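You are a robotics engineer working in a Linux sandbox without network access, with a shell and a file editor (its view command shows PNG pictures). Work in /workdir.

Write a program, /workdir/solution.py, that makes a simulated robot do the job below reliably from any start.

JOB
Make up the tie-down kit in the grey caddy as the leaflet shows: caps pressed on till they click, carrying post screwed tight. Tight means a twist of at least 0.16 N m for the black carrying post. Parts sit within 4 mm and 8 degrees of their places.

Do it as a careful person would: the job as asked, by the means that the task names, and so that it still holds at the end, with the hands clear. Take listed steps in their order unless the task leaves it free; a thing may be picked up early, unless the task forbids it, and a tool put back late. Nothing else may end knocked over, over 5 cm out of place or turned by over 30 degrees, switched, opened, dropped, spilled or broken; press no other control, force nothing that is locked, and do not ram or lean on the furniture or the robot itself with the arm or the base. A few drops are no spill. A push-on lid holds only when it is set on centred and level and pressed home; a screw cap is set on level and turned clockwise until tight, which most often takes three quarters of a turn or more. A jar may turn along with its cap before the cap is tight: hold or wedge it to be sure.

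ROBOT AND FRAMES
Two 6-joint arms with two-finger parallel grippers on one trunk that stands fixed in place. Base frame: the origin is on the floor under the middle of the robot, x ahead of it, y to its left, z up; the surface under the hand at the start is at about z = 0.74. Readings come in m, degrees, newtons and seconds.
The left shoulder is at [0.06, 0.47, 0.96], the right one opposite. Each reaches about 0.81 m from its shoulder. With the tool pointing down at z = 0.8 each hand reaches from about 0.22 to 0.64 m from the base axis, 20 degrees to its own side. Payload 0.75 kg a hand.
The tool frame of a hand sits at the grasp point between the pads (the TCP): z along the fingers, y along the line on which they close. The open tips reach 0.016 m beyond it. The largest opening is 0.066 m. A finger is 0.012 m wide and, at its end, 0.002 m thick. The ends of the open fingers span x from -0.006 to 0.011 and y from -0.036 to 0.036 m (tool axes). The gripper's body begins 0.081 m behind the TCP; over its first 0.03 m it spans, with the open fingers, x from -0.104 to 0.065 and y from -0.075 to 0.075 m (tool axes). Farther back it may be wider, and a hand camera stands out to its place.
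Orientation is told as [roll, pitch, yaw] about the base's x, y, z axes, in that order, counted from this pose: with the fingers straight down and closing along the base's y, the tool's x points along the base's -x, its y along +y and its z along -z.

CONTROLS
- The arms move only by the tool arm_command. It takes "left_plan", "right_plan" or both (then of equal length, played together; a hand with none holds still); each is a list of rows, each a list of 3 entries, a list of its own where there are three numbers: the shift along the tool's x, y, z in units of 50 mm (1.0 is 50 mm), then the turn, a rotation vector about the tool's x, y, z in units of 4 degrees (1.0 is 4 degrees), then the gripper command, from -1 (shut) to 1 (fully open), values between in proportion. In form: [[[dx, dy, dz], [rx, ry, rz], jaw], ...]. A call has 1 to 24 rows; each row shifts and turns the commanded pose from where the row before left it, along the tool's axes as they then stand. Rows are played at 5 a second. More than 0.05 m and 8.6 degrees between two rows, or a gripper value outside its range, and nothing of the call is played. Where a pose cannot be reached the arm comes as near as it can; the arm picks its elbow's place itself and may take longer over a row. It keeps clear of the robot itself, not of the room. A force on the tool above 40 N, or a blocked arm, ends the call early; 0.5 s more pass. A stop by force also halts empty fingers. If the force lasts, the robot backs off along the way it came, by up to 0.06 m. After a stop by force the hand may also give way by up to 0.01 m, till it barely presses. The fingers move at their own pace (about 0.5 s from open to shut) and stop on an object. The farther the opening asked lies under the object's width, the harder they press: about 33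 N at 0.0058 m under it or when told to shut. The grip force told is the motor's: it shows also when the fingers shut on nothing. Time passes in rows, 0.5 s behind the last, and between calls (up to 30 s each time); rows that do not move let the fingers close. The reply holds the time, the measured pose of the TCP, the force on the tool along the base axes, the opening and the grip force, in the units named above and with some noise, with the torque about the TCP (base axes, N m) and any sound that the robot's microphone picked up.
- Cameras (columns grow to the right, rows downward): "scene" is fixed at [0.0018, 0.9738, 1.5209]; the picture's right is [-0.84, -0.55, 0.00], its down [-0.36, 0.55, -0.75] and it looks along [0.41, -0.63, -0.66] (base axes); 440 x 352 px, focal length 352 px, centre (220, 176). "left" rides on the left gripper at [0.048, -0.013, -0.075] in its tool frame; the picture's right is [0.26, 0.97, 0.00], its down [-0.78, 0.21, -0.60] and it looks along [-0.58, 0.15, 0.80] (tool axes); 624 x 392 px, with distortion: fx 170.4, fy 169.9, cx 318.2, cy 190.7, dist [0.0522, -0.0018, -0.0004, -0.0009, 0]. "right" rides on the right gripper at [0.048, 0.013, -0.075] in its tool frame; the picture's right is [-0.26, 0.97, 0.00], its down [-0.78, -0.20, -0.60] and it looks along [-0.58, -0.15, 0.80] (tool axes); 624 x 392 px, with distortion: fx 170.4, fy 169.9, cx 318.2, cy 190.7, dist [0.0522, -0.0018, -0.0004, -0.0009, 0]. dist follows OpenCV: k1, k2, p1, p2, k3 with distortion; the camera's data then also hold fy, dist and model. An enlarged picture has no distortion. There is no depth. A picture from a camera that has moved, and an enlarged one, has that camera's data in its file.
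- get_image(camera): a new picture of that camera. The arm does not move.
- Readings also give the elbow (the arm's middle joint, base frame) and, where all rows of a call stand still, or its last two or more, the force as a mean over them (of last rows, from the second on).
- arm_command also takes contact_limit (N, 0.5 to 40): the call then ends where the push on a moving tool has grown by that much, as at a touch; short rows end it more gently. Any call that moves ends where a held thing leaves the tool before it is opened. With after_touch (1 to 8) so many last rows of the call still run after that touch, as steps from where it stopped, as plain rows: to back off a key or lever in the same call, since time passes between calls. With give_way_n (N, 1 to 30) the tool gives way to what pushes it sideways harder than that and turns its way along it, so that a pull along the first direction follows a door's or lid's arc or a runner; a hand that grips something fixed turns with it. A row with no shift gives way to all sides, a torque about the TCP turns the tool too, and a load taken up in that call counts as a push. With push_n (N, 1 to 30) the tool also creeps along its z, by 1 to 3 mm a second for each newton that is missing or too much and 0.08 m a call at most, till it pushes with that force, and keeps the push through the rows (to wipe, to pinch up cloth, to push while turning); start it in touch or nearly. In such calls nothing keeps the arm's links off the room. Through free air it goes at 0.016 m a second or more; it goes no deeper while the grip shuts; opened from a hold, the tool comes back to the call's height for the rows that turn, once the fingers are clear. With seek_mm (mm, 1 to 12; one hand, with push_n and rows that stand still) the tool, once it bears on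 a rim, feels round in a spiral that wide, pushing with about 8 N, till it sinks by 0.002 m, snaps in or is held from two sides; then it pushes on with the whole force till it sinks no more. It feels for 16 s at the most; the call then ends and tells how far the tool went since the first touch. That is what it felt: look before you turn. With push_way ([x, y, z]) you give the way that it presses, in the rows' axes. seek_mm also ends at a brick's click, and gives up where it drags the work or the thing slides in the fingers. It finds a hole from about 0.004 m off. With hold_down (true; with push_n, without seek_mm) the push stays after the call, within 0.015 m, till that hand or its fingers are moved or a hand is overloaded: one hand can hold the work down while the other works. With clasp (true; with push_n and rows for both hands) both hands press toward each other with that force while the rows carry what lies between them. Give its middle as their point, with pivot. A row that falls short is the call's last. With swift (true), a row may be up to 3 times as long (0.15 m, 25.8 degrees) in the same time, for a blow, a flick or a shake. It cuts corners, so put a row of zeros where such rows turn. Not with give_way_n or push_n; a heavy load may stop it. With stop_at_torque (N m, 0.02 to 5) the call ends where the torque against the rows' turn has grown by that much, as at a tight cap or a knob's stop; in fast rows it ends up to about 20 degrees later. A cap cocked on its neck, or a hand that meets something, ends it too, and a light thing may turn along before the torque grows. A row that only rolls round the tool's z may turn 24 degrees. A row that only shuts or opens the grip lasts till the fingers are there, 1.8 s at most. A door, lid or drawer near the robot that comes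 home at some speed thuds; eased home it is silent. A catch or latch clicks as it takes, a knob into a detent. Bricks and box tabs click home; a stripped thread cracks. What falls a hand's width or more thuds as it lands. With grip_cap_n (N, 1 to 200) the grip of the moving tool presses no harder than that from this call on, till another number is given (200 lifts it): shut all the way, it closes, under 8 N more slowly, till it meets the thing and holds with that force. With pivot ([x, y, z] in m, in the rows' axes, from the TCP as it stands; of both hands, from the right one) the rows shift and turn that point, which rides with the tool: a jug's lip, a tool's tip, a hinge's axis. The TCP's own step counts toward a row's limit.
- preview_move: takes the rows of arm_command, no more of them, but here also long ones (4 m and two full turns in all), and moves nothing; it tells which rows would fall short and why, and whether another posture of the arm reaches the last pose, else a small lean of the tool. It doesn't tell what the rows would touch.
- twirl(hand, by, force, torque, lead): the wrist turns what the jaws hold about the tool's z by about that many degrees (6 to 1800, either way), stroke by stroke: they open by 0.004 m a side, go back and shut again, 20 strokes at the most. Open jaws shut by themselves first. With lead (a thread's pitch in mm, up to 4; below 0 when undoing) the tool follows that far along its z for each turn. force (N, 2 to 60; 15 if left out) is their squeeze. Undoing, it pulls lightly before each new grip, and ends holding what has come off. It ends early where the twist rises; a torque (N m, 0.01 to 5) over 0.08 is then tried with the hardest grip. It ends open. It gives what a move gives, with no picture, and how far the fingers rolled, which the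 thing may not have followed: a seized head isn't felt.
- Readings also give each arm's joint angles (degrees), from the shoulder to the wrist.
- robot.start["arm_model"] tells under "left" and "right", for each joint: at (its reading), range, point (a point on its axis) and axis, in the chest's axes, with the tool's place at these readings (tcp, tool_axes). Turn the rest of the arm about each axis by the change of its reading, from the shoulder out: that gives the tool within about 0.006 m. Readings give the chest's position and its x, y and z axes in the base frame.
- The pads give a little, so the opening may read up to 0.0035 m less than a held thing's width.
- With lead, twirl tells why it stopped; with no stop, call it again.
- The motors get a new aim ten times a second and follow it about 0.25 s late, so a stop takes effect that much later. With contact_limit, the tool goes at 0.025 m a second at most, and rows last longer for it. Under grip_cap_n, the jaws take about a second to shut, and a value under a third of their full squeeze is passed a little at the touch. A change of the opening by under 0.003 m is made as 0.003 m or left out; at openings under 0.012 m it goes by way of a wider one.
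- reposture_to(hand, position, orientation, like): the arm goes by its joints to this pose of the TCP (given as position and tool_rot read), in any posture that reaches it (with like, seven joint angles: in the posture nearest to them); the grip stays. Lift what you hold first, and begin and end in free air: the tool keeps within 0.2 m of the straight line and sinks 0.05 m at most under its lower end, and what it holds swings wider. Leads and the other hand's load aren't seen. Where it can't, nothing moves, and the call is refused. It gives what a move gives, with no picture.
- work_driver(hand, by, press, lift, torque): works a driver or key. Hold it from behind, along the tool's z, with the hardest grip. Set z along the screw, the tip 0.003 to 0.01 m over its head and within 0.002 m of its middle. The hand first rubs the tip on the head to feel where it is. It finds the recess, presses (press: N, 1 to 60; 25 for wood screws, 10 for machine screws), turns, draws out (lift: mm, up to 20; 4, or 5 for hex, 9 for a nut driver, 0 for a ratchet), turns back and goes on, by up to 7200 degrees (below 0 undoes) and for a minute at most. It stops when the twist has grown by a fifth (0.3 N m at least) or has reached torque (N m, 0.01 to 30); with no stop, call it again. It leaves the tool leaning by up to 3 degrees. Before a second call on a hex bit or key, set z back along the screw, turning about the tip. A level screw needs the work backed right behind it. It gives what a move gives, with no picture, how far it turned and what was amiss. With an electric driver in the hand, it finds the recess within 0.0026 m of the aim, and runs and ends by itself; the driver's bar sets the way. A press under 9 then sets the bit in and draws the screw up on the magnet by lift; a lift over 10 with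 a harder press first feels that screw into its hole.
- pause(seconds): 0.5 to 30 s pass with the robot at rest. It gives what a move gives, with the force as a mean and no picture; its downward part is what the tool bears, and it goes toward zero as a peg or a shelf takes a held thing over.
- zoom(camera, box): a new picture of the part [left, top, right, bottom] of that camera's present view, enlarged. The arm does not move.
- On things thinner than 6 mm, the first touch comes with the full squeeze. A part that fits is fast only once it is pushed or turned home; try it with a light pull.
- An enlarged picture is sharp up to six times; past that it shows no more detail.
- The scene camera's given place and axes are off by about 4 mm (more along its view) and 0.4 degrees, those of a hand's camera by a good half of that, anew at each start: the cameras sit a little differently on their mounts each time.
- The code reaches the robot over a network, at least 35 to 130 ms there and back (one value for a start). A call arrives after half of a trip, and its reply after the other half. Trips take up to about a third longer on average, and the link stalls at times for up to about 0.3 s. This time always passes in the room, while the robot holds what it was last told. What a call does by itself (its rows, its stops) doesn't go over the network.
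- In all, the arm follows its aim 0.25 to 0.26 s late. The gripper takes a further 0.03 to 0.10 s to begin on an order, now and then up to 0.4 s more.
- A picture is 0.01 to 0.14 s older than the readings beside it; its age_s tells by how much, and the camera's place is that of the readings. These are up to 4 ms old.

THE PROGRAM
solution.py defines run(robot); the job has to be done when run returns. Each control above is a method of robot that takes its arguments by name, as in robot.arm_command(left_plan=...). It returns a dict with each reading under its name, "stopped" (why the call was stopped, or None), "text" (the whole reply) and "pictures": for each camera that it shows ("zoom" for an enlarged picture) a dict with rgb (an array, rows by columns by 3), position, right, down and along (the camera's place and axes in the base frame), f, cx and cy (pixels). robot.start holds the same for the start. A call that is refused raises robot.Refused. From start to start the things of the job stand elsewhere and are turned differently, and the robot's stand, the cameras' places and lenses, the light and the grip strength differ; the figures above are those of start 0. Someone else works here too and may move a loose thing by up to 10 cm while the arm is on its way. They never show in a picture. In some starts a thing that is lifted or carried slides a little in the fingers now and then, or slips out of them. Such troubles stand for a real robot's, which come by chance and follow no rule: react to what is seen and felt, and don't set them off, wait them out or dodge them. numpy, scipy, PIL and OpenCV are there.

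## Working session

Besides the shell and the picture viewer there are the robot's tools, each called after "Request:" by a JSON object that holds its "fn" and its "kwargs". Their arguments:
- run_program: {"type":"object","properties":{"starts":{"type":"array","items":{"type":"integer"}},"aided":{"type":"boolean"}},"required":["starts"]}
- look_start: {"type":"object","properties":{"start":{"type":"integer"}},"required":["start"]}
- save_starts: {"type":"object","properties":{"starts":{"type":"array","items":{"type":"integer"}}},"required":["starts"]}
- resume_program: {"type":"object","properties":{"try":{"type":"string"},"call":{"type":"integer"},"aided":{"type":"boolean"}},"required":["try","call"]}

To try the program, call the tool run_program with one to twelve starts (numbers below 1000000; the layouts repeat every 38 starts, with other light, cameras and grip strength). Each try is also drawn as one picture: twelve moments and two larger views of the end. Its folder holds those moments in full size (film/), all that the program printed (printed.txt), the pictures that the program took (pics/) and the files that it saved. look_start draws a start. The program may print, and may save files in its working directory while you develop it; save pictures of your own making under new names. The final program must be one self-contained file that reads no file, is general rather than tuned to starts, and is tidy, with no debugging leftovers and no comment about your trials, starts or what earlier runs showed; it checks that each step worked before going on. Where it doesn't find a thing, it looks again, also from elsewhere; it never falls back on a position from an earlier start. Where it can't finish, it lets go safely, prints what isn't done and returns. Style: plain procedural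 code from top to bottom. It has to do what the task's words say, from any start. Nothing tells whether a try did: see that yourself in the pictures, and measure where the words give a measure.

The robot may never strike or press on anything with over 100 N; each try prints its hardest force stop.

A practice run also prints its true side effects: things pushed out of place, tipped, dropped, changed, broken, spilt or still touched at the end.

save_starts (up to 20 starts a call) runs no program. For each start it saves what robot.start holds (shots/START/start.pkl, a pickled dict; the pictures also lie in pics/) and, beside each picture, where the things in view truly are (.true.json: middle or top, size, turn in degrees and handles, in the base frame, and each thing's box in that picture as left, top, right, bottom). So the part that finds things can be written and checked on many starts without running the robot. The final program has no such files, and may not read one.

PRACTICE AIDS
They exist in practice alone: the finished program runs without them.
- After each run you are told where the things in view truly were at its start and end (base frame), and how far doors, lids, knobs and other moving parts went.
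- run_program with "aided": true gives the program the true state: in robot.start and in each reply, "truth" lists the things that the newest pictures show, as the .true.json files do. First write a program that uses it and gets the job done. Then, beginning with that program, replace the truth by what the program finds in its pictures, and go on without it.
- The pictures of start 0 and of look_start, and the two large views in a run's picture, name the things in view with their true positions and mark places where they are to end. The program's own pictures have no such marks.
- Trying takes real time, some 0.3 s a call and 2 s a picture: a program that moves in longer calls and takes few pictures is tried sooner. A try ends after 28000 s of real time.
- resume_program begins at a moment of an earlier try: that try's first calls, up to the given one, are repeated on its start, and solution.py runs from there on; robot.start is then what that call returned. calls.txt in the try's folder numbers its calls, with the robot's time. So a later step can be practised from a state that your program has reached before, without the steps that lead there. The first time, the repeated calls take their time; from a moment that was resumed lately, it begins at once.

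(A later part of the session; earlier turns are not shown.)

View /workdir/v/a.png

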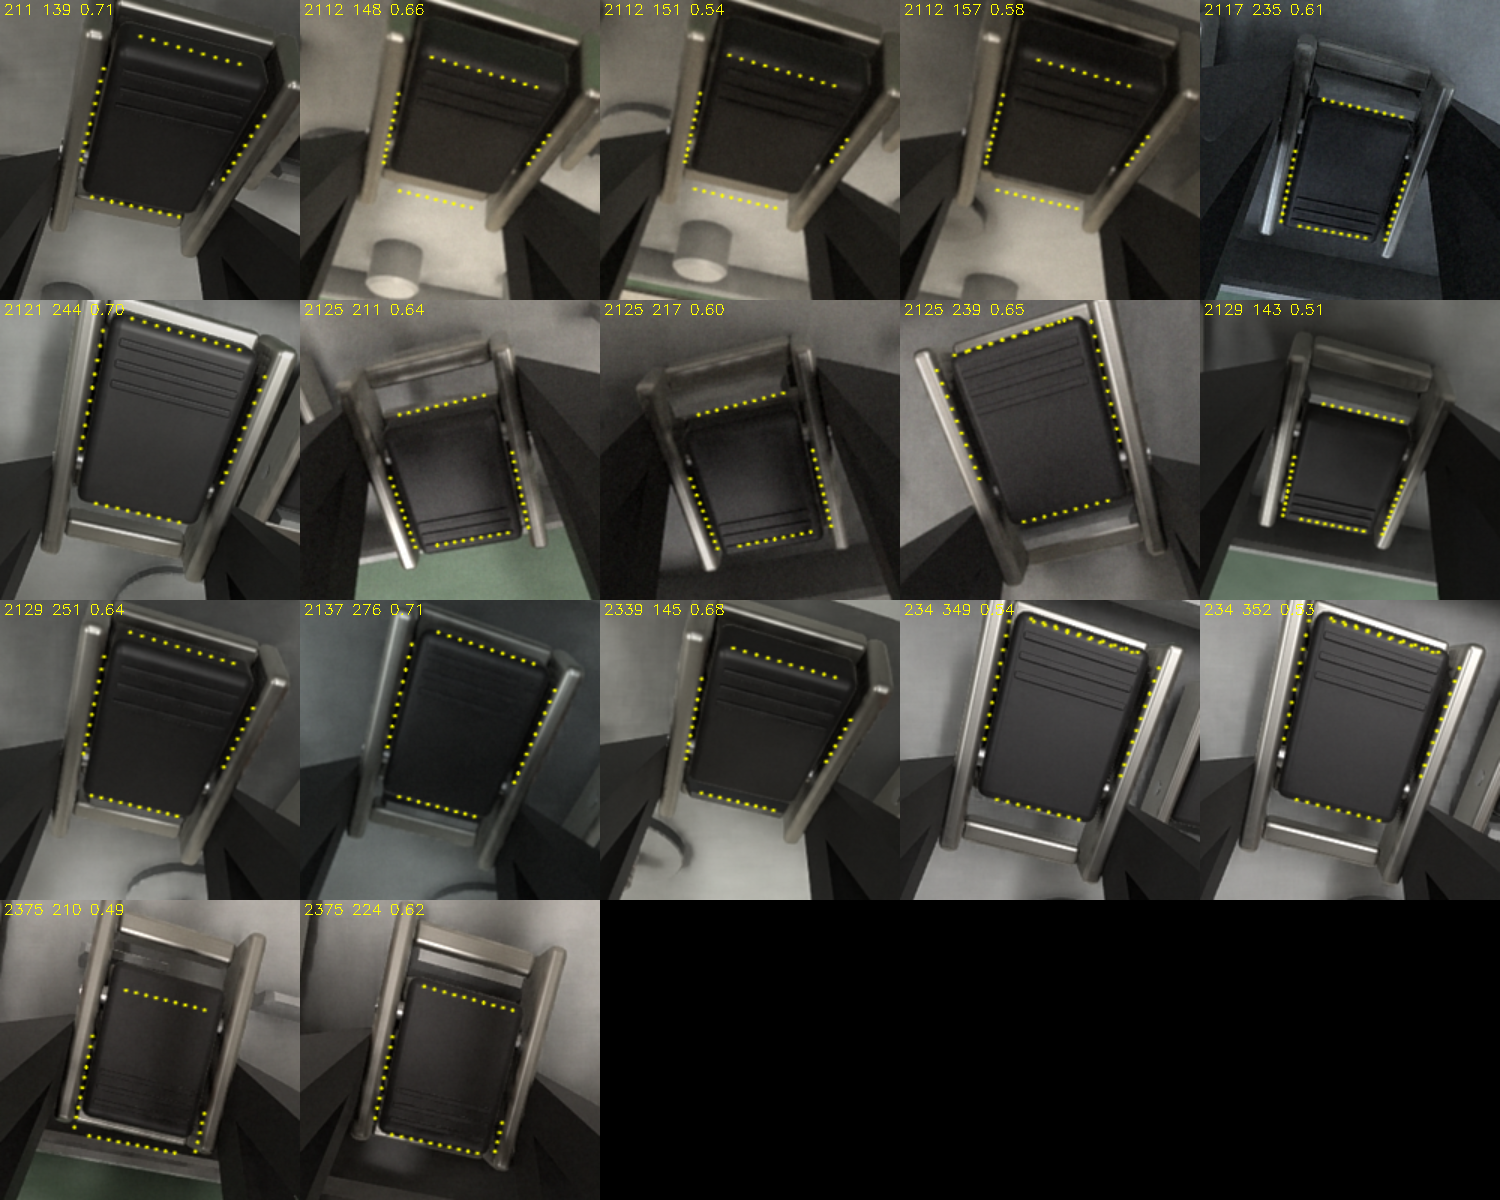

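```bash
cd /workdir && wc -l src/*.py && cat src/10_geom.py src/20_models.py
```

```text
   93 src/10_geom.py
  130 src/20_models.py
  165 src/30_vision.py
  199 src/40_arm.py
  494 src/50_see.py
  227 src/60_plan.py
  183 src/70_do.py
  140 src/75_take.py
  207 src/80_put.py
  125 src/90_run.py
 1963 total
"""Make up the tie-down kit in the grey caddy, in the order of the leaflet.

Lengths are metres and angles radians; a pose is a 4 x 4 matrix. The hand
cameras are matched against edge models of the caddy and of the parts. That
corrects the arms' readings, and it shows where a held part is over its seat.
"""
from contextlib import suppress
from functools import cache

import cv2
import numpy as np
from scipy.spatial.transform import Rotation

MM = 0.001
DEG = np.pi / 180
TABLE = 0.74
OPEN = 0.066
HANDS = ("left", "right")
SIDE = {"left": 1, "right": -1}
inv = np.linalg.inv
norm = np.linalg.norm


# ---------------------------------------------------------------- poses

def shift(x, y, z):
    T = np.eye(4)
    T[:3, 3] = x, y, z
    return T


def spin(axis, angle):
    """A turn about the x (0), y (1) or z (2) axis; an array of angles gives an array of poses."""
    T = np.tile(np.eye(4), np.shape(angle) + (1, 1))
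    i, j = (axis + 1) % 3, (axis + 2) % 3
    T[..., i, i] = T[..., j, j] = np.cos(angle)
    T[..., j, i] = np.sin(angle)
    T[..., i, j] = -np.sin(angle)
    return T


def flat(x, y, z, yaw):
    return shift(x, y, z) @ spin(2, yaw)


def raised(T, height):
    return shift(0, 0, height) @ T


def nudge(d):
    """The pose of a shift and a rotation vector."""
    T = shift(*d[:3])
    T[:3, :3] = cv2.Rodrigues(np.array(d[3:], float))[0]
    return T


def offset(A, B):
    """The shift and the rotation vector that lead from pose A to pose B, in A's axes."""
    D = inv(A) @ B
    return np.r_[D[:3, 3], Rotation.from_matrix(D[:3, :3]).as_rotvec()]


def adjoint(T):
    """Carries a small motion given in the frame T over into the frame that T is given in."""
    A = np.zeros((6, 6))
    A[:3, :3] = A[3:, 3:] = T[:3, :3]
    A[:3, 3:] = np.cross(T[:3, 3], T[:3, :3].T).T
    return A


def apply(T, points):
    return points @ T[:3, :3].T + T[:3, 3]


def placed(poses, points):
    return points @ np.swapaxes(poses[..., :3, :3], -1, -2) + poses[..., None, :3, 3]


def apart(A, B):
    return norm(A[:2, 3] - B[:2, 3])


def wrap(angle):
    return (angle + np.pi) % (2 * np.pi) - np.pi


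def spread(mm, degrees):
    """Six standard deviations, of a shift and of a turn."""
    return np.r_[np.ones(3) * mm * MM, np.ones(3) * degrees * DEG]


DOWN = spin(1, np.pi)

# ---------------------------------------------------------------- shapes (drawn in mm)

def ring(x, y, z, r, n=32, phase=0.0):
    a = np.arange(n) * 2 * np.pi / n + phase
    return np.stack([x + r * np.cos(a), y + r * np.sin(a), np.full(n, z)], 1) * MM


def rect(x, y, z, half_x, half_y):
    return np.array([[x + i * half_x, y + j * half_y, z] for i, j in ((-1, -1), (1, -1), (1, 1), (-1, 1))]) * MM


def prism(top, foot=0.0):
    return np.vstack([top, top * [1, 1, 0] + [0, 0, foot * MM]])


def lathe(profile, n=40, phase=0.0):
    return np.vstack([ring(0, 0, z, r, n, phase) for z, r in profile])


def marks(step, on_top=(), round_side=(), strokes=()):
    """Points on edges, their directions and the way they face; the pattern's own tone lies to their left.

    Loops are closed and face up or outward; a stroke is given by its two ends and the way it faces.
    """
    strokes = [np.array(stroke) * MM for stroke in strokes]
    for n, loop in enumerate([*on_top, *round_side]):
        strokes += [(a, b, [0, 0, 1] if n < len(on_top) else (a + b) * [1, 1, 0]) for a, b in zip(loop, np.roll(loop, -1, 0))]
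    found = []
    for a, b, facing in strokes:
        count = max(1, round(norm(b - a) / (step * MM)))
        found += [(a + (b - a) * (i + 0.5) / count, (b - a) / norm(b - a), facing / norm(facing)) for i in range(count)]
    return np.array(found).reshape(-1, 3, 3).transpose(1, 0, 2)


def hook_solids():
    """A wire that runs round the small eye, along the bar and round the big loop."""
    eye = np.linspace(343 * DEG, np.pi / 2 - BAR_ANGLE, 14)
    loop = np.linspace(-np.pi / 2 - BAR_ANGLE, 117 * DEG, 16)
    around = np.arange(12) * np.pi / 6
    cuts = []
    for x, r, angles, sign in ((-34, 10, eye, 1), (25.5, 18, loop, -1)):
        for a in angles:
            reach = r + sign * 3.9 * np.cos(around)
            cuts.append(np.stack([x + reach * np.cos(a), reach * np.sin(a), 4 + 3.9 * np.sin(around)], 1) * MM)
    return [np.vstack(pair) for pair in zip(cuts, cuts[1:])]


def guard_strokes():
    """A guard's side looks dark only from well in front. Then its foot is the outline, else its top."""
    foot = np.array([(21, 21, 0), (-21, 21, 0), (-21, 17, 0), (17, 17, 0), (17, -21, 0), (21, -21, 0)])
    strokes = []
    for a, b in zip(foot, np.roll(foot, -1, 0)):
        outward = np.cross(b - a, [0, 0, 1]) / norm(b - a)
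        strokes += [(a + [0, 0, 44.6], b + [0, 0, 44.6], [0, 0, 0.45] - outward), (a, b, outward - [0, 0, 0.06])]
    return strokes


def finger_solids(gap):
    """Both fingers in the tool frame: first the two tips, then their roots."""
    cuts = [(15.5, -1, 9, 0, 1.2), (-27, -15.8, 17.8, 4, 19.4), (-42, -22, 27, 5, 27), (-68, -17, 24, 5, 27)]
    return [np.array([(x, side * (gap / MM / 2 + y), z) for z, x0, x1, y0, y1 in piece
                      for x in (x0, x1) for y in (y0, y1)]) * MM
            for piece in (cuts[:2], cuts[1:]) for side in (-1, 1)]


BAR_ANGLE = np.arcsin(28 / 59.5)
FLOOR = 8
CORNERS = ((1, 1), (-1, 1), (-1, -1), (1, -1))
RIBS = (-78, -26, 26, 78)
POST_LENGTH = 102
RIM = 25.4
RIBS_AND_PEGS = ([rect(x, -47, 22, 10.6, 1.2) for x in RIBS]
                 + [ring(x - 33.9, 62, 28, 4.6, 12) for x in (-54, 54)]
                 + [ring(x + 25.5, 62, 27.4, 12.4, 24) for x in (-54, 54)])
CADDY_TOPS = (RIBS_AND_PEGS + [rect(136 * i, 76 * j, 22.5, 12.6, 12.6) for i, j in CORNERS]
              + [ring(x, 0, 69.2, 3.7, 12) for x in (-95, 95)] + [ring(0, 0, 12, 17.8), ring(0, 0, 24.4, 3, 8)])
SPINDLES = [ring(x, 0, 59, 5.7, 12) for x in (-95, 95)]
CADDY_WALLS = [rect(158 * i, 0, RIM, 2, 100) for i in (-1, 1)] + [rect(0, 98 * j, RIM, 160, 2) for j in (-1, 1)]
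GUARD_TOPS = rect(0, 18.7, 45, 20.5, 1.8), rect(18.7, 0, 45, 1.8, 20.5)
COIL = [lathe([(0, 26.6), (0.5, 27), (24.3, 27), (24.8, 26.6)])]
SOLIDS = {
    "caddy": [prism(top) for top in CADDY_TOPS + SPINDLES + CADDY_WALLS + [rect(0, 0, FLOOR, 160, 100)]],
    "buckle": [prism(rect(0, 0, 14, 17, 23))],
    "lever": [prism(rect(0, -4, 12.5, 13, 17), 4)],
    "hook": hook_solids(),
    "blue": COIL,
    "yellow": COIL,
    "cap": [lathe([(0, 15), (14.5, 15)])],
    "guard": [np.vstack([prism(rect(0, 19, 44.3, 21, 2)), GUARD_TOPS[0]]), np.vstack([prism(rect(19, 0, 44.3, 2, 21)), GUARD_TOPS[1]])],
    "guard top": [prism(top, 44.6) for top in GUARD_TOPS],
    "post": [lathe([(0, 17.6), (5.2, 17.6)]), lathe([(5, 8.2), (75, 8)], 20), lathe([(75, 8), (81.5, 12.3)], 20),
             lathe([(81, 15), (83, 19.8), (98, 19.8), (POST_LENGTH, 15.8)], 8, np.pi / 8)],
}

POINTS = {kind: np.vstack(solids) for kind, solids in SOLIDS.items()}
MIDDLES = {kind: (points.min(0) + points.max(0)) / 2 for kind, points in POINTS.items()}

# What is matched against pictures: the outline of some solids, and marked edges.
PATTERNS = {kind: (solids, marks(1)) for kind, solids in SOLIDS.items()}
PATTERNS["caddy"] = [], marks(3.5, CADDY_TOPS + [rect(0, 0, RIM, 160.2, 100.2), rect(0, 0, RIM, 155.9, 95.9)[::-1]])
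PATTERNS["buckle"] = [], marks(1.5, [rect(x, 0, 13.7, 1.7, 22.8) for x in (-15.1, 15.1)] + [rect(0, 20.4, 6.5, 12, 2.1)])
LEVER = [0.9, 2.0]
PATTERNS["lever"] = [], marks(0.7, strokes=[
    ((13.1, -20, 13.7), (13.1, 11, 13.7), (0, 0, 1)), ((-13.1, 11, 13.7), (-13.1, -20, 13.7), (0, 0, 1)),
    ((11, 12.7, 12.5), (-11, 12.7, 12.5), (0, -1, 0)), ((-11, -21, 4), (11, -21, 4), (0, -1, 0.3)),
    ((-11, -21, 12.5), (11, -21, 12.5), (0, 1, 0)), ((11, 10.3, 5.5), (-11, 10.3, 5.5), (0, 1, 0.3))])
PATTERNS["guard"] = [], marks(0.6, strokes=guard_strokes())
PATTERNS["finger"] = finger_solids(OPEN)[:2], marks(1)
PATTERNS["blue"] = PATTERNS["yellow"] = COIL, marks(
    1.2, [ring(0, 0, 25, 9.1, 64)[::-1]], [ring(0, 0, 17.2, 27.2, 64)[::-1], ring(0, 0, 9.8, 27.2, 64)])
CADDY_POINTS = PATTERNS["caddy"][1][0]

# How each kind may lie on the table (the first is the way it goes in), and the turns that leave it the same.
LYING_POST = shift(-POST_LENGTH / 2 * MM, 0, 18 * MM) @ spin(1, np.pi / 2)
RESTS = {kind: [np.eye(4)] for kind in SOLIDS}
RESTS["post"].append(LYING_POST)
ROUND = ("blue", "yellow", "cap")
PLAIN = ("buckle", "guard", "post")
FLIPS = {kind: shift(0, 0, 2 * MIDDLES[kind][2]) @ spin(1, np.pi) for kind in ("buckle", "hook", "cap")}
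TIPPING = {"buckle": 55, "hook": 65, "blue": 48, "yellow": 48, "cap": 45, "guard": 14, "post": 12}

# The leaflet's steps: each part and its place in the caddy's frame.
SEATS = ([("buckle", flat(x * MM, -62 * MM, FLOOR * MM, 0)) for x in RIBS]
         + [("hook", flat(x * MM, 62 * MM, (FLOOR + z) * MM, 0)) for z in (0, 8) for x in (-54, 54)]
         + [(kind, flat(x * MM, 0, (FLOOR + z) * MM, 0))
            for kind, z in (("blue", 0), ("yellow", 25), ("cap", 50)) for x in (-95, 95)]
         + [("guard", flat(133.5 * i * MM, 73.5 * j * MM, FLOOR * MM, n * np.pi / 2))
            for n, (i, j) in enumerate(CORNERS)]
         + [("post", flat(0, 0, 14.5 * MM, 0))])
```

```bash
cd /workdir && cat src/30_vision.py
```

```text
# ---------------------------------------------------------------- fitting a shape to a picture

def pixels(pic, X):
    """Where points given in the camera's frame show in the picture."""
    return X[..., :2] / np.maximum(X[..., 2:], 0.002) * pic["f"] + [pic["cx"] - 0.5, pic["cy"] - 0.5]


def sample(image, u):
    """The image's values at an array of places."""
    places = u.reshape(-1, u.shape[-2], 2).astype(np.float32)
    values = cv2.remap(image, places[..., 0], places[..., 1], cv2.INTER_LINEAR, borderMode=cv2.BORDER_REPLICATE)
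    return values.reshape(u.shape[:-1] + image.shape[2:])


def tone(pic, kind, rgb):
    """A number for each colour of a picture that is higher on a thing of this kind than around it, by about 1."""
    r, g, b = np.moveaxis(np.log(rgb + 12), -1, 0)
    if kind in ("caddy", "buckle"):
        return (r + g + b) * 2.0
    if kind in ("hook", "cap"):
        return (r - g) * 2.5
    if kind == "lever":
        return -np.minimum(g, np.log(LEVER[0] * arms[pic["hand"]]["mat"][1] + 12)) * LEVER[1]
    if kind == "guard top":
        return (r - g) * 4.0
    if kind == "guard":
        return (r - g) * 12.0 - g * 3.0
    if kind == "blue":
        return (b - r) * 3.0
    if kind == "yellow":
        return (r - b) * 2.0
    return -g * 2.5


def blank(pic):
    return np.zeros(pic["rgb"].shape[:2], np.uint8)


def paint(pic, mask, solids, T):
    """Adds the shadow that solids at the pose T (camera frame) throw in the picture to a mask."""
    for solid in solids:
        X = apply(T, solid)
        if X[:, 2].max() > 0.01:
            hull = cv2.convexHull(np.clip(pixels(pic, X), -8000, 8000).astype(np.float32))
            cv2.fillConvexPoly(mask, np.round(hull * 8).astype(np.int32), 1, shift=3)
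    return mask


def grown(mask, by):
    return cv2.dilate(mask, cv2.getStructuringElement(cv2.MORPH_ELLIPSE, (2 * by + 1, 2 * by + 1)))


def outline(pic, solids, T, step):
    """Points on the outline of the solids as the camera sees them, and their outward normals."""
    points, normals, hulls = [], [], []
    for solid in solids:
        X = apply(T, solid)
        u = pixels(pic, X)
        a = cv2.convexHull(u.astype(np.float32), returnPoints=False)[:, 0]
        b = np.roll(a, -1)
        length = norm(u[b] - u[a], axis=1) + 1e-9
        n = (u[b] - u[a])[:, ::-1] * [1, -1] / length[:, None]
        hulls.append((n, (n * u[a]).sum(1)))
        run = np.r_[0, np.cumsum(length)]
        at = np.arange(step / 2, min(run[-1], 4000), step)
        e = np.searchsorted(run, at) - 1
        t = (at - run[e]) / length[e]
        t = t * X[a[e], 2] / (t * X[a[e], 2] + (1 - t) * X[b[e], 2])
        points.append(solid[a[e]] + (solid[b[e]] - solid[a[e]]) * t[:, None])
        normals.append(n[e])
    points, normals = np.vstack(points), np.vstack(normals)
    beside = pixels(pic, apply(T, points)) + 1.5 * normals
    free = np.all([(beside @ n.T - c).max(1) > 0 for n, c in hulls], 0)
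    return points[free], normals[free]


def edges(pic, pattern, T, cover):
    """The edge points of a pattern that are in plain view: model points, pixels and normals."""
    solids, marked = pattern
    sight = inv(T)[:3, 3] - marked[0]
    points, ways, _ = marked[:, (sight * marked[2]).sum(1) > 0.2 * norm(sight, axis=1)]
    n = (pixels(pic, apply(T, points + ways * 1e-4)) - pixels(pic, apply(T, points)))[:, ::-1] * [-1, 1]
    n /= norm(n, axis=1)[:, None] + 1e-12
    if solids:
        points, n = map(np.vstack, zip((points, n), outline(pic, solids, T, 3.0)))
    u = pixels(pic, apply(T, points))
    rows, columns = cover.shape
    ok = (u > 3).all(1) & (u < [columns - 4, rows - 4]).all(1) & (apply(T, points)[:, 2] > 0.02)
    ok[ok] = cover[tuple(np.round(u[ok, ::-1]).astype(int).T)] == 0
    return points[ok], u[ok], n[ok]


def edge_peaks(pic, kind, u, n, reach):
    """Along each normal, the offsets that were tried and how much each looks like this kind's edge."""
    s = np.arange(-reach - 2, reach + 2.01, 0.5)
    colour = sample(pic["smooth"], u[:, None] + n[:, None] * s[:, None])
    slope = norm(colour[:, 2:] - colour[:, :-2], axis=2)
    before, here, after = slope[:, 2:-4], slope[:, 3:-3], slope[:, 4:-2]
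    level = tone(pic, kind, colour)
    contrast = np.clip(level[:, 1:-7] - level[:, 7:-1], 0, 1)
    peak = (here >= before) & (here > after) & (contrast > 0.2)
    between = 0.25 * (after - before) / np.maximum(2 * here - before - after, 1e-6)
    return s[4:-4] + np.clip(between, -0.25, 0.25), contrast * peak * np.minimum(here / 12, 1)


def fit(pic, kind, T, cover, sigma, reaches=(6, 4, 2.5, 2), frame=np.eye(4), pattern=None):
    """Refines a pose (camera frame) on the picture's edges.

    sigma says how far the pose may stray, along and about the axes of frame (model frame).
    Returns the pose, the share of the visible edge that was found, and the information matrix.
    """
    start, bias = T, 0.0
    prior = np.zeros((7, 7))
    prior[:6, :6] = adjoint(inv(frame)) / sigma[:, None]
    prior[6, 6] = 1 / 0.3
    for reach in reaches:
        points, u, n = edges(pic, pattern or PATTERNS[kind], T, cover)
        if len(points) < 15:
            return T, 0.0, np.zeros((6, 6))
        s, strength = edge_peaks(pic, kind, u, n, reach)
        pull = 0.3 * min(1, np.sqrt(150 / len(points))) * 2 / max(reach, 2) / 0.3
        for width in reach * np.array([0.7, 0.5, 0.35, 0.3]):
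            X = apply(T, points)
            miss = s - ((pixels(pic, X) - u) * n).sum(1)[:, None] - bias
            share = strength * np.exp(-0.5 * (miss / width) ** 2)
            weight = share.sum(1) / (share.sum(1) + 0.25) * strength.max(1)
            error = (share * miss).sum(1) / (share.sum(1) + 1e-9)
            g = np.c_[n, -(n * X[:, :2]).sum(1) / X[:, 2]] * (pic["f"] / X[:, 2:]) @ T[:3, :3]
            J = np.c_[g, np.cross(points, g), np.ones(len(g))]
            info = J.T @ (J * (weight * pull ** 2)[:, None])
            strayed = np.r_[offset(start, T), bias]
            d = np.linalg.solve(info + prior.T @ prior, J.T @ (error * weight) * pull ** 2 - prior.T @ prior @ strayed)
            T, bias = T @ nudge(d[:6]), bias + d[6]
    found = np.minimum(1, 2 * (strength * (np.abs(miss) < 1)).max(1)).mean()
    return T, found, info[:6, :6]


def grid(step, *spans):
    """Shifts on a grid; each span is a direction with the least and the most way along it."""
    ways = np.meshgrid(*[np.arange(least, most + step / 2, step) for _, least, most in spans])
    return sum(way.reshape(-1, 1) * span[0] for way, span in zip(ways, spans))


def scan(pic, kind, poses, shifts, cover, blur):
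    """Gives each pose the shift (camera frame) that lays its edges best on the picture's; returns them, the best first."""
    level = cv2.GaussianBlur(tone(pic, kind, pic["smooth"]), (0, 0), blur) * blur
    slopes = np.dstack(np.gradient(level)[::-1]) * (cover == 0)[..., None]
    slopes = cv2.copyMakeBorder(slopes.astype(np.float32), 1, 1, 1, 1, cv2.BORDER_CONSTANT)
    results = []
    for T in poses:
        points, _, n = edges(pic, PATTERNS[kind], T, blank(pic))
        some = slice(None, None, len(n) // 200 + 1)
        scores = np.zeros(1)
        if len(n):
            u = pixels(pic, apply(T, points[some]) + shifts[:, None])
            scores = np.clip(-(sample(slopes, u + 1) * n[some]).sum(2), -0.15, 0.22).sum(1) / (len(n[some]) + 10)
        results.append((scores.max(), shift(*shifts[scores.argmax()]) @ T))
    return [T for _, T in sorted(results, key=lambda result: -result[0])]


def rays(pic, u):
    """The lines of sight through pixels, in the camera's frame."""
    xy = (u + 0.5 - [pic["cx"], pic["cy"]]) / pic["f"]
    return np.concatenate([xy, np.ones(xy.shape[:-1] + (1,))], -1)
```

```bash
cd /workdir && cat src/40_arm.py && sed -n 1,200p src/50_see.py
```

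```text
# ---------------------------------------------------------------- the arms

UPPER_ARM, FOREARM, HAND = np.hypot(0.3, 0.05955), 0.3, 0.1997
CRANK = np.arctan2(0.05955, 0.3)
LIMITS = np.array([[-150, 150], [-60, 69.3], [26, 168], [-80, 80], [10, 123], [-172, 172]]) * DEG
LAG_GAIN = np.array([0.1, 0.3, 0.1, 0.1, 0.25, 0.1])

cell = {}
arms = {hand: {} for hand in HANDS}


class Trouble(Exception):
    """A step has failed; it may be tried again."""


def shoulder(hand):
    return np.array([0.06, 0.47 * SIDE[hand], 0.96])


def forward(hand, q):
    """The tool's pose, as the motors read it, for joint angles."""
    q = np.moveaxis(q, -1, 0)
    return (shift(*shoulder(hand)) @ spin(2, q[0]) @ spin(1, q[1] + CRANK) @ shift(0, 0, UPPER_ARM)
            @ spin(1, q[2] - CRANK) @ shift(0, 0, FOREARM) @ spin(2, q[3]) @ spin(1, q[4]) @ spin(2, q[5])
            @ shift(0, 0, HAND))


def backward(hand, T):
    """The joint angles for one or many poses; out of reach, the elbow comes out straight."""
    x, y, z = np.moveaxis(T[..., :3, 3] - HAND * T[..., :3, 2] - shoulder(hand), -1, 0)
    waist, far, slope = np.arctan2(y, x), np.sqrt(x * x + y * y + z * z), np.arctan2(np.hypot(x, y), z)
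    upper = slope - np.arccos(np.clip((UPPER_ARM ** 2 + far ** 2 - FOREARM ** 2) / (2 * UPPER_ARM * far), -1, 1))
    fore = slope + np.arccos(np.clip((FOREARM ** 2 + far ** 2 - UPPER_ARM ** 2) / (2 * FOREARM * far), -1, 1))
    M = spin(1, -fore) @ spin(2, -waist) @ T
    return np.stack([waist, upper - CRANK, fore - upper + CRANK, np.arctan2(M[..., 1, 2], M[..., 0, 2]),
                     np.arccos(np.clip(M[..., 2, 2], -1, 1)), np.arctan2(M[..., 2, 1], -M[..., 2, 0])], -1)


def true_tool(hand, q, errors=None):
    """Where the tool truly is. An arm's errors are a shift of its base, six joint offsets and a tool offset."""
    e = arms[hand]["errors"] if errors is None else errors
    return shift(*e[:3]) @ forward(hand, q + e[3:9]) @ nudge(e[9:])


def joints_for(hand, T):
    e = arms[hand]["errors"]
    return backward(hand, shift(*-e[:3]) @ T @ inv(nudge(e[9:]))) - e[3:9]


def tool(hand):
    return true_tool(hand, arms[hand]["q"])


def leeway(q):
    """The angle by which the joints keep within their limits."""
    return np.minimum(q - LIMITS[:, 0], LIMITS[:, 1] - q).min(-1)


def within_limits(q):
    return np.clip(q, LIMITS[:, 0] - 0.6 * DEG, LIMITS[:, 1] + 0.6 * DEG)


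def take_readings(reply):
    cell["heard"] += reply.get("heard", "")
    for hand in HANDS:
        if hand + "_position" in reply:
            T = shift(*reply[hand + "_position"])
            T[:3, :3] = Rotation.from_euler("xyz", reply[hand + "_tool_rot"], degrees=True).as_matrix()
            arms[hand].update(q=backward(hand, T @ DOWN), gap=reply[hand + "_finger_gap"],
                              borne=reply[hand + "_force"][2], twist=reply[hand + "_ft_torque"][2])
    return reply


def resync(hand, q=None):
    """Commands joint angles outright, by default those that the arm has, so that the command is known again."""
    q = arms[hand]["aim"] = arms[hand]["q"] if q is None else q
    T = forward(hand, q)
    like = np.insert(q * [-SIDE[hand], 1, 1, -SIDE[hand], 1, -SIDE[hand]], 2, 0) / DEG
    angles = Rotation.from_matrix((T @ DOWN)[:3, :3]).as_euler("xyz", degrees=True)
    with suppress(cell["robot"].Refused):
        take_readings(cell["robot"].reposture_to(hand=hand, position=list(T[:3, 3]), orientation=list(angles), like=list(like)))


def command(hand, aims, **options):
    """Plays a list of commanded joint angles as rows. Returns why that was stopped, or None."""
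    arm, rows = arms[hand], []
    jaw = float(np.clip(2 * arm["asked"] / OPEN - 1, -1, 1))
    for aim in aims:
        whole = offset(forward(hand, arm["aim"]), forward(hand, aim))
        pieces = int(max(norm(whole[:3]) / 0.048, norm(whole[3:]) / (8.3 * DEG))) + 1
        poses = forward(hand, np.linspace(arm["aim"], aim, pieces + 1))
        rows += [[list(step[:3] / 0.05), list(step[3:] / (4 * DEG)), jaw] for step in map(offset, poses, poses[1:])]
        arm["aim"] = aim
    for first in range(0, len(rows), 24):
        stopped = take_readings(cell["robot"].arm_command(**{hand + "_plan": rows[first:first + 24]}, **options))["stopped"]
        if stopped:
            resync(hand)
            return stopped
    return None


def lag(hand, q):
    """Reading minus command for joints that come to rest after a move backward (row 0) and forward (row 1)."""
    reach = norm(apply(forward(hand, q), np.array([0, 0, -0.1]))[:2] - shoulder(hand)[:2])
    usual = [[0.15, 0.3 + 4.9 * reach, 0.75, 0.1, 0.25, 0.2], [-0.15, 1.55 * reach - 0.45, -0.1, -0.05, -0.2, -0.2]]
    return np.array(usual) * DEG + arms[hand]["lag"]


def follow(hand, path, gap=None, **options):
    """Leads the joints through a list of angles, with each command ahead by what friction and weight take off it.

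    Only a stop that the options ask for may end it sooner without Trouble.
    """
    arm = arms[hand]
    arm["asked"] = arm["asked"] if gap is None else gap
    start = reached = arm["q"]
    aims, ways = [], np.zeros(6, int)
    for q in within_limits(np.array(path)):
        moving = np.abs(q - reached) > 0.06 * DEG
        ways = np.where(moving, q > reached, ways)
        reached = np.where(moving, q, reached)
        aims.append(np.where(reached != start, q - lag(hand, q)[ways, range(6)], arm["aim"]))
    stopped = command(hand, aims, **options)
    if stopped and (not options or "left the tool" in stopped):
        raise Trouble(f"the {hand} arm was {stopped}")
    if not options:
        surprise = arm["q"] - arm["aim"] - lag(hand, arm["q"])[ways, range(6)]
        arm["lag"][ways, range(6)] += LAG_GAIN * np.clip(surprise, -0.5 * DEG, 0.5 * DEG) * (reached != start)


def eased(length):
    """Fractions of a way that takes this many rows at full speed, with a soft start and a soft end."""
    n = int(length * 1.3) + 2
    speed = np.minimum(1, np.minimum(np.arange(n) + 1, (n - np.arange(n) - 0.6) * 0.7) / 2)
    return np.cumsum(speed) / speed.sum()


def line(hand, A, B, step=0.03):
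    """Joint angles along the straight way between two poses of the tool."""
    d = offset(A, B)
    fractions = eased(max(norm(d[:3]) / step, norm(d[3:]) / (7 * DEG)))
    return list(joints_for(hand, np.array([A @ nudge(d * t) for t in fractions])))


def sweep(hand, a, b):
    """Joint angles along the even way between two postures."""
    far = norm(forward(hand, a)[:3, 3] - forward(hand, b)[:3, 3])
    return [a + (b - a) * t for t in eased(max(far / 0.035, np.abs(b - a).max() / (7.5 * DEG)))]


def move(hand, goal, gap=None, step=0.03, **options):
    follow(hand, line(hand, tool(hand), goal, step), gap, **options)


def align(hand, goal, within):
    """Moves to a pose a little lower, and puts the tool right again while the readings show it too far aside."""
    move(hand, goal, step=0.008)
    for _ in range(2):
        if apart(tool(hand), goal) > within:
            move(hand, raised(goal, min(0, tool(hand)[2, 3] - goal[2, 3]) - 0.5 * MM))


def lower(hand, goal):
    """Goes straight down to a pose, or till something bears the tool."""
    for _ in range(8):
        before = tool(hand)[2, 3] - goal[2, 3]
        move(hand, raised(goal, max(0, before - 0.02)), step=0.005, contact_limit=12)
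        after = tool(hand)[2, 3] - goal[2, 3]
        if after < 1.5 * MM or after > before - 2 * MM:
            break


def roll(hand, angle, pace):
    """Turns only the last joint, to this angle and by so much a row."""
    q = arms[hand]["q"]
    follow(hand, [np.r_[q[:5], a] for a in np.linspace(q[5], angle, int(abs(angle - q[5]) / pace) + 2)[1:]])


def wind(hand, rows, pace, **options):
    """Pushes lightly with the shut hand while it rolls clockwise by so much a row. Returns whether nothing stopped it."""
    plan = [[[0, 0, 0], [0, 0, pace / (4 * DEG)], -1]] * rows
    return not take_readings(cell["robot"].arm_command(**{hand + "_plan": plan}, push_n=8, **options))["stopped"]


def bear_down(hand, touch):
    """Presses down ever harder, till a snap is heard; each step also takes back what the joints have given sideways."""
    arm = arms[hand]
    for _ in range(30):
        if "snap" in cell["heard"] or arm["borne"] > 36 or tool(hand)[2, 3] < touch[2, 3] - 10 * MM:
            return
        goal = raised(touch, tool(hand)[2, 3] - touch[2, 3] - 1.2 * MM)
        if command(hand, [arm["aim"] + 0.8 * (joints_for(hand, goal) - arm["q"])]):
            return


def stay(hand, rows=1, gap=None):
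    """Lets the arm come to rest, or the fingers move."""
    follow(hand, [arms[hand]["q"]] * rows, gap)

# ---------------------------------------------------------------- pictures, the caddy and the arms' errors

GRID = 0.004
ORIGIN = np.array([0.0, -0.8])
PLACES = np.stack(np.meshgrid(np.arange(250), np.arange(500), indexing="ij"), -1) * GRID + ORIGIN
ERROR_SPREAD = np.r_[np.array([2, 2, 3]) * MM, np.array([0.5, 1, 1, 2, 2, 4]) * DEG, spread(1.5, 0.8)]
SLOTS = {"left": np.r_[0:15, 30:33], "right": np.r_[15:33]}

loose = []
seated = []


def given_pose(pic):
    T = shift(*pic["position"])
    T[:3, :3] = Rotation.from_matrix(np.stack([pic["right"], pic["down"], pic["along"]], 1)).as_matrix()
    return T


def look(hand, point=None, zoom=1.0):
    """A picture without distortion from a hand's camera, enlarged round a point of the room."""
    arm = arms[hand]
    half = np.array(arm["lens"]["rgb"].shape[1::-1]) / 2
    middle = half
    if point is not None:
        X = apply(inv(tool(hand) @ arm["mount"]), np.asarray(point))
        middle = pixels(arm["lens"], X * [1, 1, 1 / (1 + 0.05 * (X[0] ** 2 + X[1] ** 2) / X[2] ** 2)])
    middle = np.clip(middle, half / zoom, 2 * half - half / zoom)
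    box = [int(round(v)) for v in np.r_[middle - half / zoom, middle + half / zoom]]
    pic = dict(cell["robot"].zoom(camera=hand, box=box)["pictures"]["zoom"], hand=hand, gap=arm["gap"], load=arm["load"])
    pic["q"] = arm["q"] = backward(hand, given_pose(pic) @ inv(arm["given mount"]))
    pic["smooth"] = cv2.GaussianBlur(pic["rgb"].astype(np.float32), (0, 0), 0.7)
    return pic


def camera(pic):
    return true_tool(pic["hand"], pic["q"]) @ arms[pic["hand"]]["mount"]


def hidden(pic, things=(), with_load=True):
    """What the hand's fingers and their load hide, and these things, each given as (kind, pose in the room)."""
    hand, view = inv(arms[pic["hand"]]["mount"]), inv(camera(pic))
    mask = paint(pic, blank(pic), finger_solids(pic["gap"]), hand)
    if with_load and pic["load"]:
        paint(pic, mask, SOLIDS[pic["load"]["kind"]], hand @ pic["load"]["held"])
    for kind, pose in things:
        paint(pic, mask, SOLIDS[kind], view @ pose)
    return grown(mask, 2 + int(pic["f"] / 130))


def screened(pic, kind, T):
    """What the fingers and the things on the map of heights hide of a part at the pose T (camera frame)."""
    C, mask = camera(pic), blank(pic)
    points, u, _ = edges(pic, PATTERNS[kind], T, mask)
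    X = apply(C @ T, points)[:, None]
    sight = X + (C[:3, 3] - X) * np.linspace(0.03, 0.8, 80)[:, None]
    behind = (sight[..., 2] - TABLE < height_at("heights", sight) - 2 * MM).any(1)
    mask[tuple(np.round(u[behind, ::-1]).astype(int).T)] = 1
    return grown(mask, 7) | hidden(pic, with_load=False)


def in_caddy(caddy):
    return [(kind, caddy @ seat) for kind, seat in seated]


def colours(pic):
    """Masks of the mat and of what may be each kind of part, by their colours against the mat's."""
    if "colours" not in pic:
        r, g, b = np.moveaxis(np.log((pic["smooth"] + 8) / (arms[pic["hand"]]["mat"] + 8)), -1, 0)
        red, blue = r - g, b - g
        mat = (np.abs(red) < 0.1) & (np.abs(blue) < 0.1) & (g > -0.75)
        plain = ~mat & (np.abs(red - 0.15) < 0.25) & (np.abs(blue - 0.1) < 0.25)
        dark, orange = plain & (g < -0.55), blue < 0.1 - 0.25 * red
        pic["colours"] = {"mat": mat, "buckle": plain, "guard": dark, "post": dark, "lever": plain & (g < -0.35),
                          "black": plain & (g < -1.15), "guard top": plain & (red > 0.13), "blue": blue > 0.42,
                          "hook": (red > 0.5) & ~orange, "cap": (red > 0.55) & orange,
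                          "yellow": (red > 0.15) & (red <= 0.55) & (blue < -0.4)}
    return pic["colours"]


def mat_colour(pics):
    rgb = np.vstack([pic["smooth"][::3, ::3].reshape(-1, 3) for pic in pics])
    return np.median(rgb[(rgb[:, 1] > 1.1 * rgb[:, 0]) & (rgb[:, 1] > 1.03 * rgb[:, 2]) & (rgb[:, 1] > 50)], 0)


def lifted(pic, mask, points):
    """A picture's mask at points of the room; 0 outside the view."""
    X = apply(inv(camera(pic)), points)
    u = np.clip(pixels(pic, X), -10, 2000).astype(np.float32)
    return cv2.remap(mask.astype(np.float32), u[..., 0], u[..., 1], cv2.INTER_LINEAR) * (X[..., 2] > 0.01)


def on_table(pic, u, height=0.0):
    C = camera(pic)
    ray = rays(pic, np.asarray(u, float)) @ C[:3, :3].T
    return C[:3, 3] + ray * (TABLE + height - C[2, 3]) / np.minimum(ray[..., 2:], -0.01)


def mat_votes(pics):
    """For each place of the table's plane: how many pictures show it, and how many show bare mat there."""
    points = np.dstack([PLACES, np.full(PLACES.shape[:2], TABLE)])
    shown, bare = np.zeros((2,) + PLACES.shape[:2], np.float32)
    for pic in pics:
        clear = hidden(pic) == 0
        shown += lifted(pic, clear, points)
        bare += lifted(pic, clear & colours(pic)["mat"], points)
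    return shown, bare


def calibrate_fingers(pics):
    """Moves the camera's place on its hand to where the open fingertips show in these pictures."""
    arm = arms[pics[0]["hand"]]
    given, fits = inv(arm["given mount"]), []
    shifts = grid(1.2 * MM, *[(np.eye(3)[axis], -mm * MM, mm * MM) for axis, mm in enumerate((8, 8, 16))])
    for pic in pics:
        T = scan(pic, "finger", [given], shifts, blank(pic), 3.0)[0]
        cover = grown(paint(pic, blank(pic), finger_solids(OPEN)[2:], T), int(pic["f"] / 12))
        fits.append(fit(pic, "finger", T, cover, spread(4, 0.05), (12, 8, 5, 3, 2)))
    best = max(found for _, found, _ in fits)
    arm["mount"][:3, 3] = np.median([inv(T)[:3, 3] for T, found, _ in fits if found >= 0.85 * best], 0)


def caddy_pose():
    x, y, yaw = cell["state"][30:]
    return flat(x, y, TABLE, yaw)


def over_caddy(place, margin=0.0):
    return (np.abs(apply(inv(caddy_pose()), place)[..., :2]) < np.array([0.16, 0.1]) + margin).all(-1)


def doubt_caddy(mm, degrees):
    cell["covariance"][30:, 30:] += np.diag([mm * MM, mm * MM, degrees * DEG]) ** 2


def expected_caddy(pic, x):
    """The caddy in the camera's frame for a guess of this arm's errors and of the caddy's place, and its slopes."""
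    def pose(v):
        return inv(true_tool(pic["hand"], pic["q"], v[:15]) @ arms[pic["hand"]]["mount"]) @ flat(v[15], v[16], TABLE, v[17])
    T = pose(x)
    return T, np.array([offset(T, pose(x + step)) for step in np.eye(18) * 1e-5]).T / 1e-5


def learn(pic, T, info):
    """A Kalman step on the arms' errors and the caddy's place. A sighting that doesn't agree is turned down."""
    slots, start, P = SLOTS[pic["hand"]], cell["state"], cell["covariance"]
    noise = adjoint(inv(T)) * spread(0.6, 0.2)
    noise = noise @ noise.T + 2 * inv(info + np.diag(spread(50, 10) ** -2))
    x = start
    for _ in range(3):
        expected, H = expected_caddy(pic, x[slots])
        miss = offset(expected, T) + H @ (x - start)[slots]
        S = H @ P[np.ix_(slots, slots)] @ H.T + noise
        gain = P[:, slots] @ H.T @ inv(S)
        x = start + gain @ miss
    if miss @ inv(S) @ miss > 40:
        return False
    cell["state"][:], cell["covariance"] = x, P - gain @ S @ gain.T
    return True


def sight_caddy(pic, pose, rough, things=()):
    """Fits the caddy near a pose of the room; returns it in the camera's frame, the share found and the information."""
    view = inv(camera(pic))
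    cover = hidden(pic, in_caddy(pose) + list(things))
    about_lens = shift(*inv(view @ pose)[:3, 3])
    if not rough:
        sigma = np.r_[4 * MM, 4 * MM, 1.2 * MM, 0.35 * DEG, 0.35 * DEG, 1.5 * DEG]
        return fit(pic, "caddy", view @ pose, cover, sigma, (10, 6, 4, 2.5, 2), about_lens)
    poses = [view @ pose @ spin(2, turn * DEG) for turn in range(-8, 9, 2)]
    shifts = grid(1.5 * norm((view @ pose)[:3, 3]) / pic["f"], *[(view[:3, axis], -0.035, 0.035) for axis in (0, 1)])
    T = scan(pic, "caddy", poses, shifts, cover, 1.5)[0]
    return fit(pic, "caddy", T, cover, spread(20, 4), (12, 8, 6, 4, 2.5, 2))


def share_in_view(pic, caddy):
    return lifted(pic, hidden(pic) == 0, apply(caddy, CADDY_POINTS)[None]).mean()


def right_way_round(pic, T):
    """By how much the ribs and pegs fit a picture better with the caddy at T (camera frame) than turned about."""
    pattern = [], marks(1.5, RIBS_AND_PEGS)
    found = [fit(pic, "caddy", pose, hidden(pic), spread(1, 0.3), (3, 2), pattern=pattern)[1] for pose in (T, T @ spin(2, np.pi))]
    return found[0] - found[1]


def locate_caddy(pics):
    """Searches wide pictures for a patch of the caddy's size with mat round it, and fits the caddy there."""
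    shown, bare = mat_votes(pics)
    filled = (shown - 2 * bare) / (shown + 0.2)
    best = (-np.inf,)
    for yaw in cell["state"][32] + np.arange(-88, 92, 4) * DEG:
        spots = np.abs((np.indices((111, 111)).transpose(1, 2, 0) - 55) * GRID @ spin(2, yaw)[:2, :2])
        beyond = (spots - [0.162, 0.102]).max(2)
        inside, rim = (beyond < 0) & (beyond > -0.04), (beyond > 0.006) & (beyond < 0.03)
        scores = cv2.filter2D(filled, -1, (inside / inside.sum() - rim / rim.sum()).astype(np.float32),
                              borderType=cv2.BORDER_CONSTANT)
        best = max(best, (scores.max(), *PLACES.reshape(-1, 2)[scores.argmax()], yaw))
    _, x, y, yaw = best
    pose = flat(x, y, TABLE, yaw)
```

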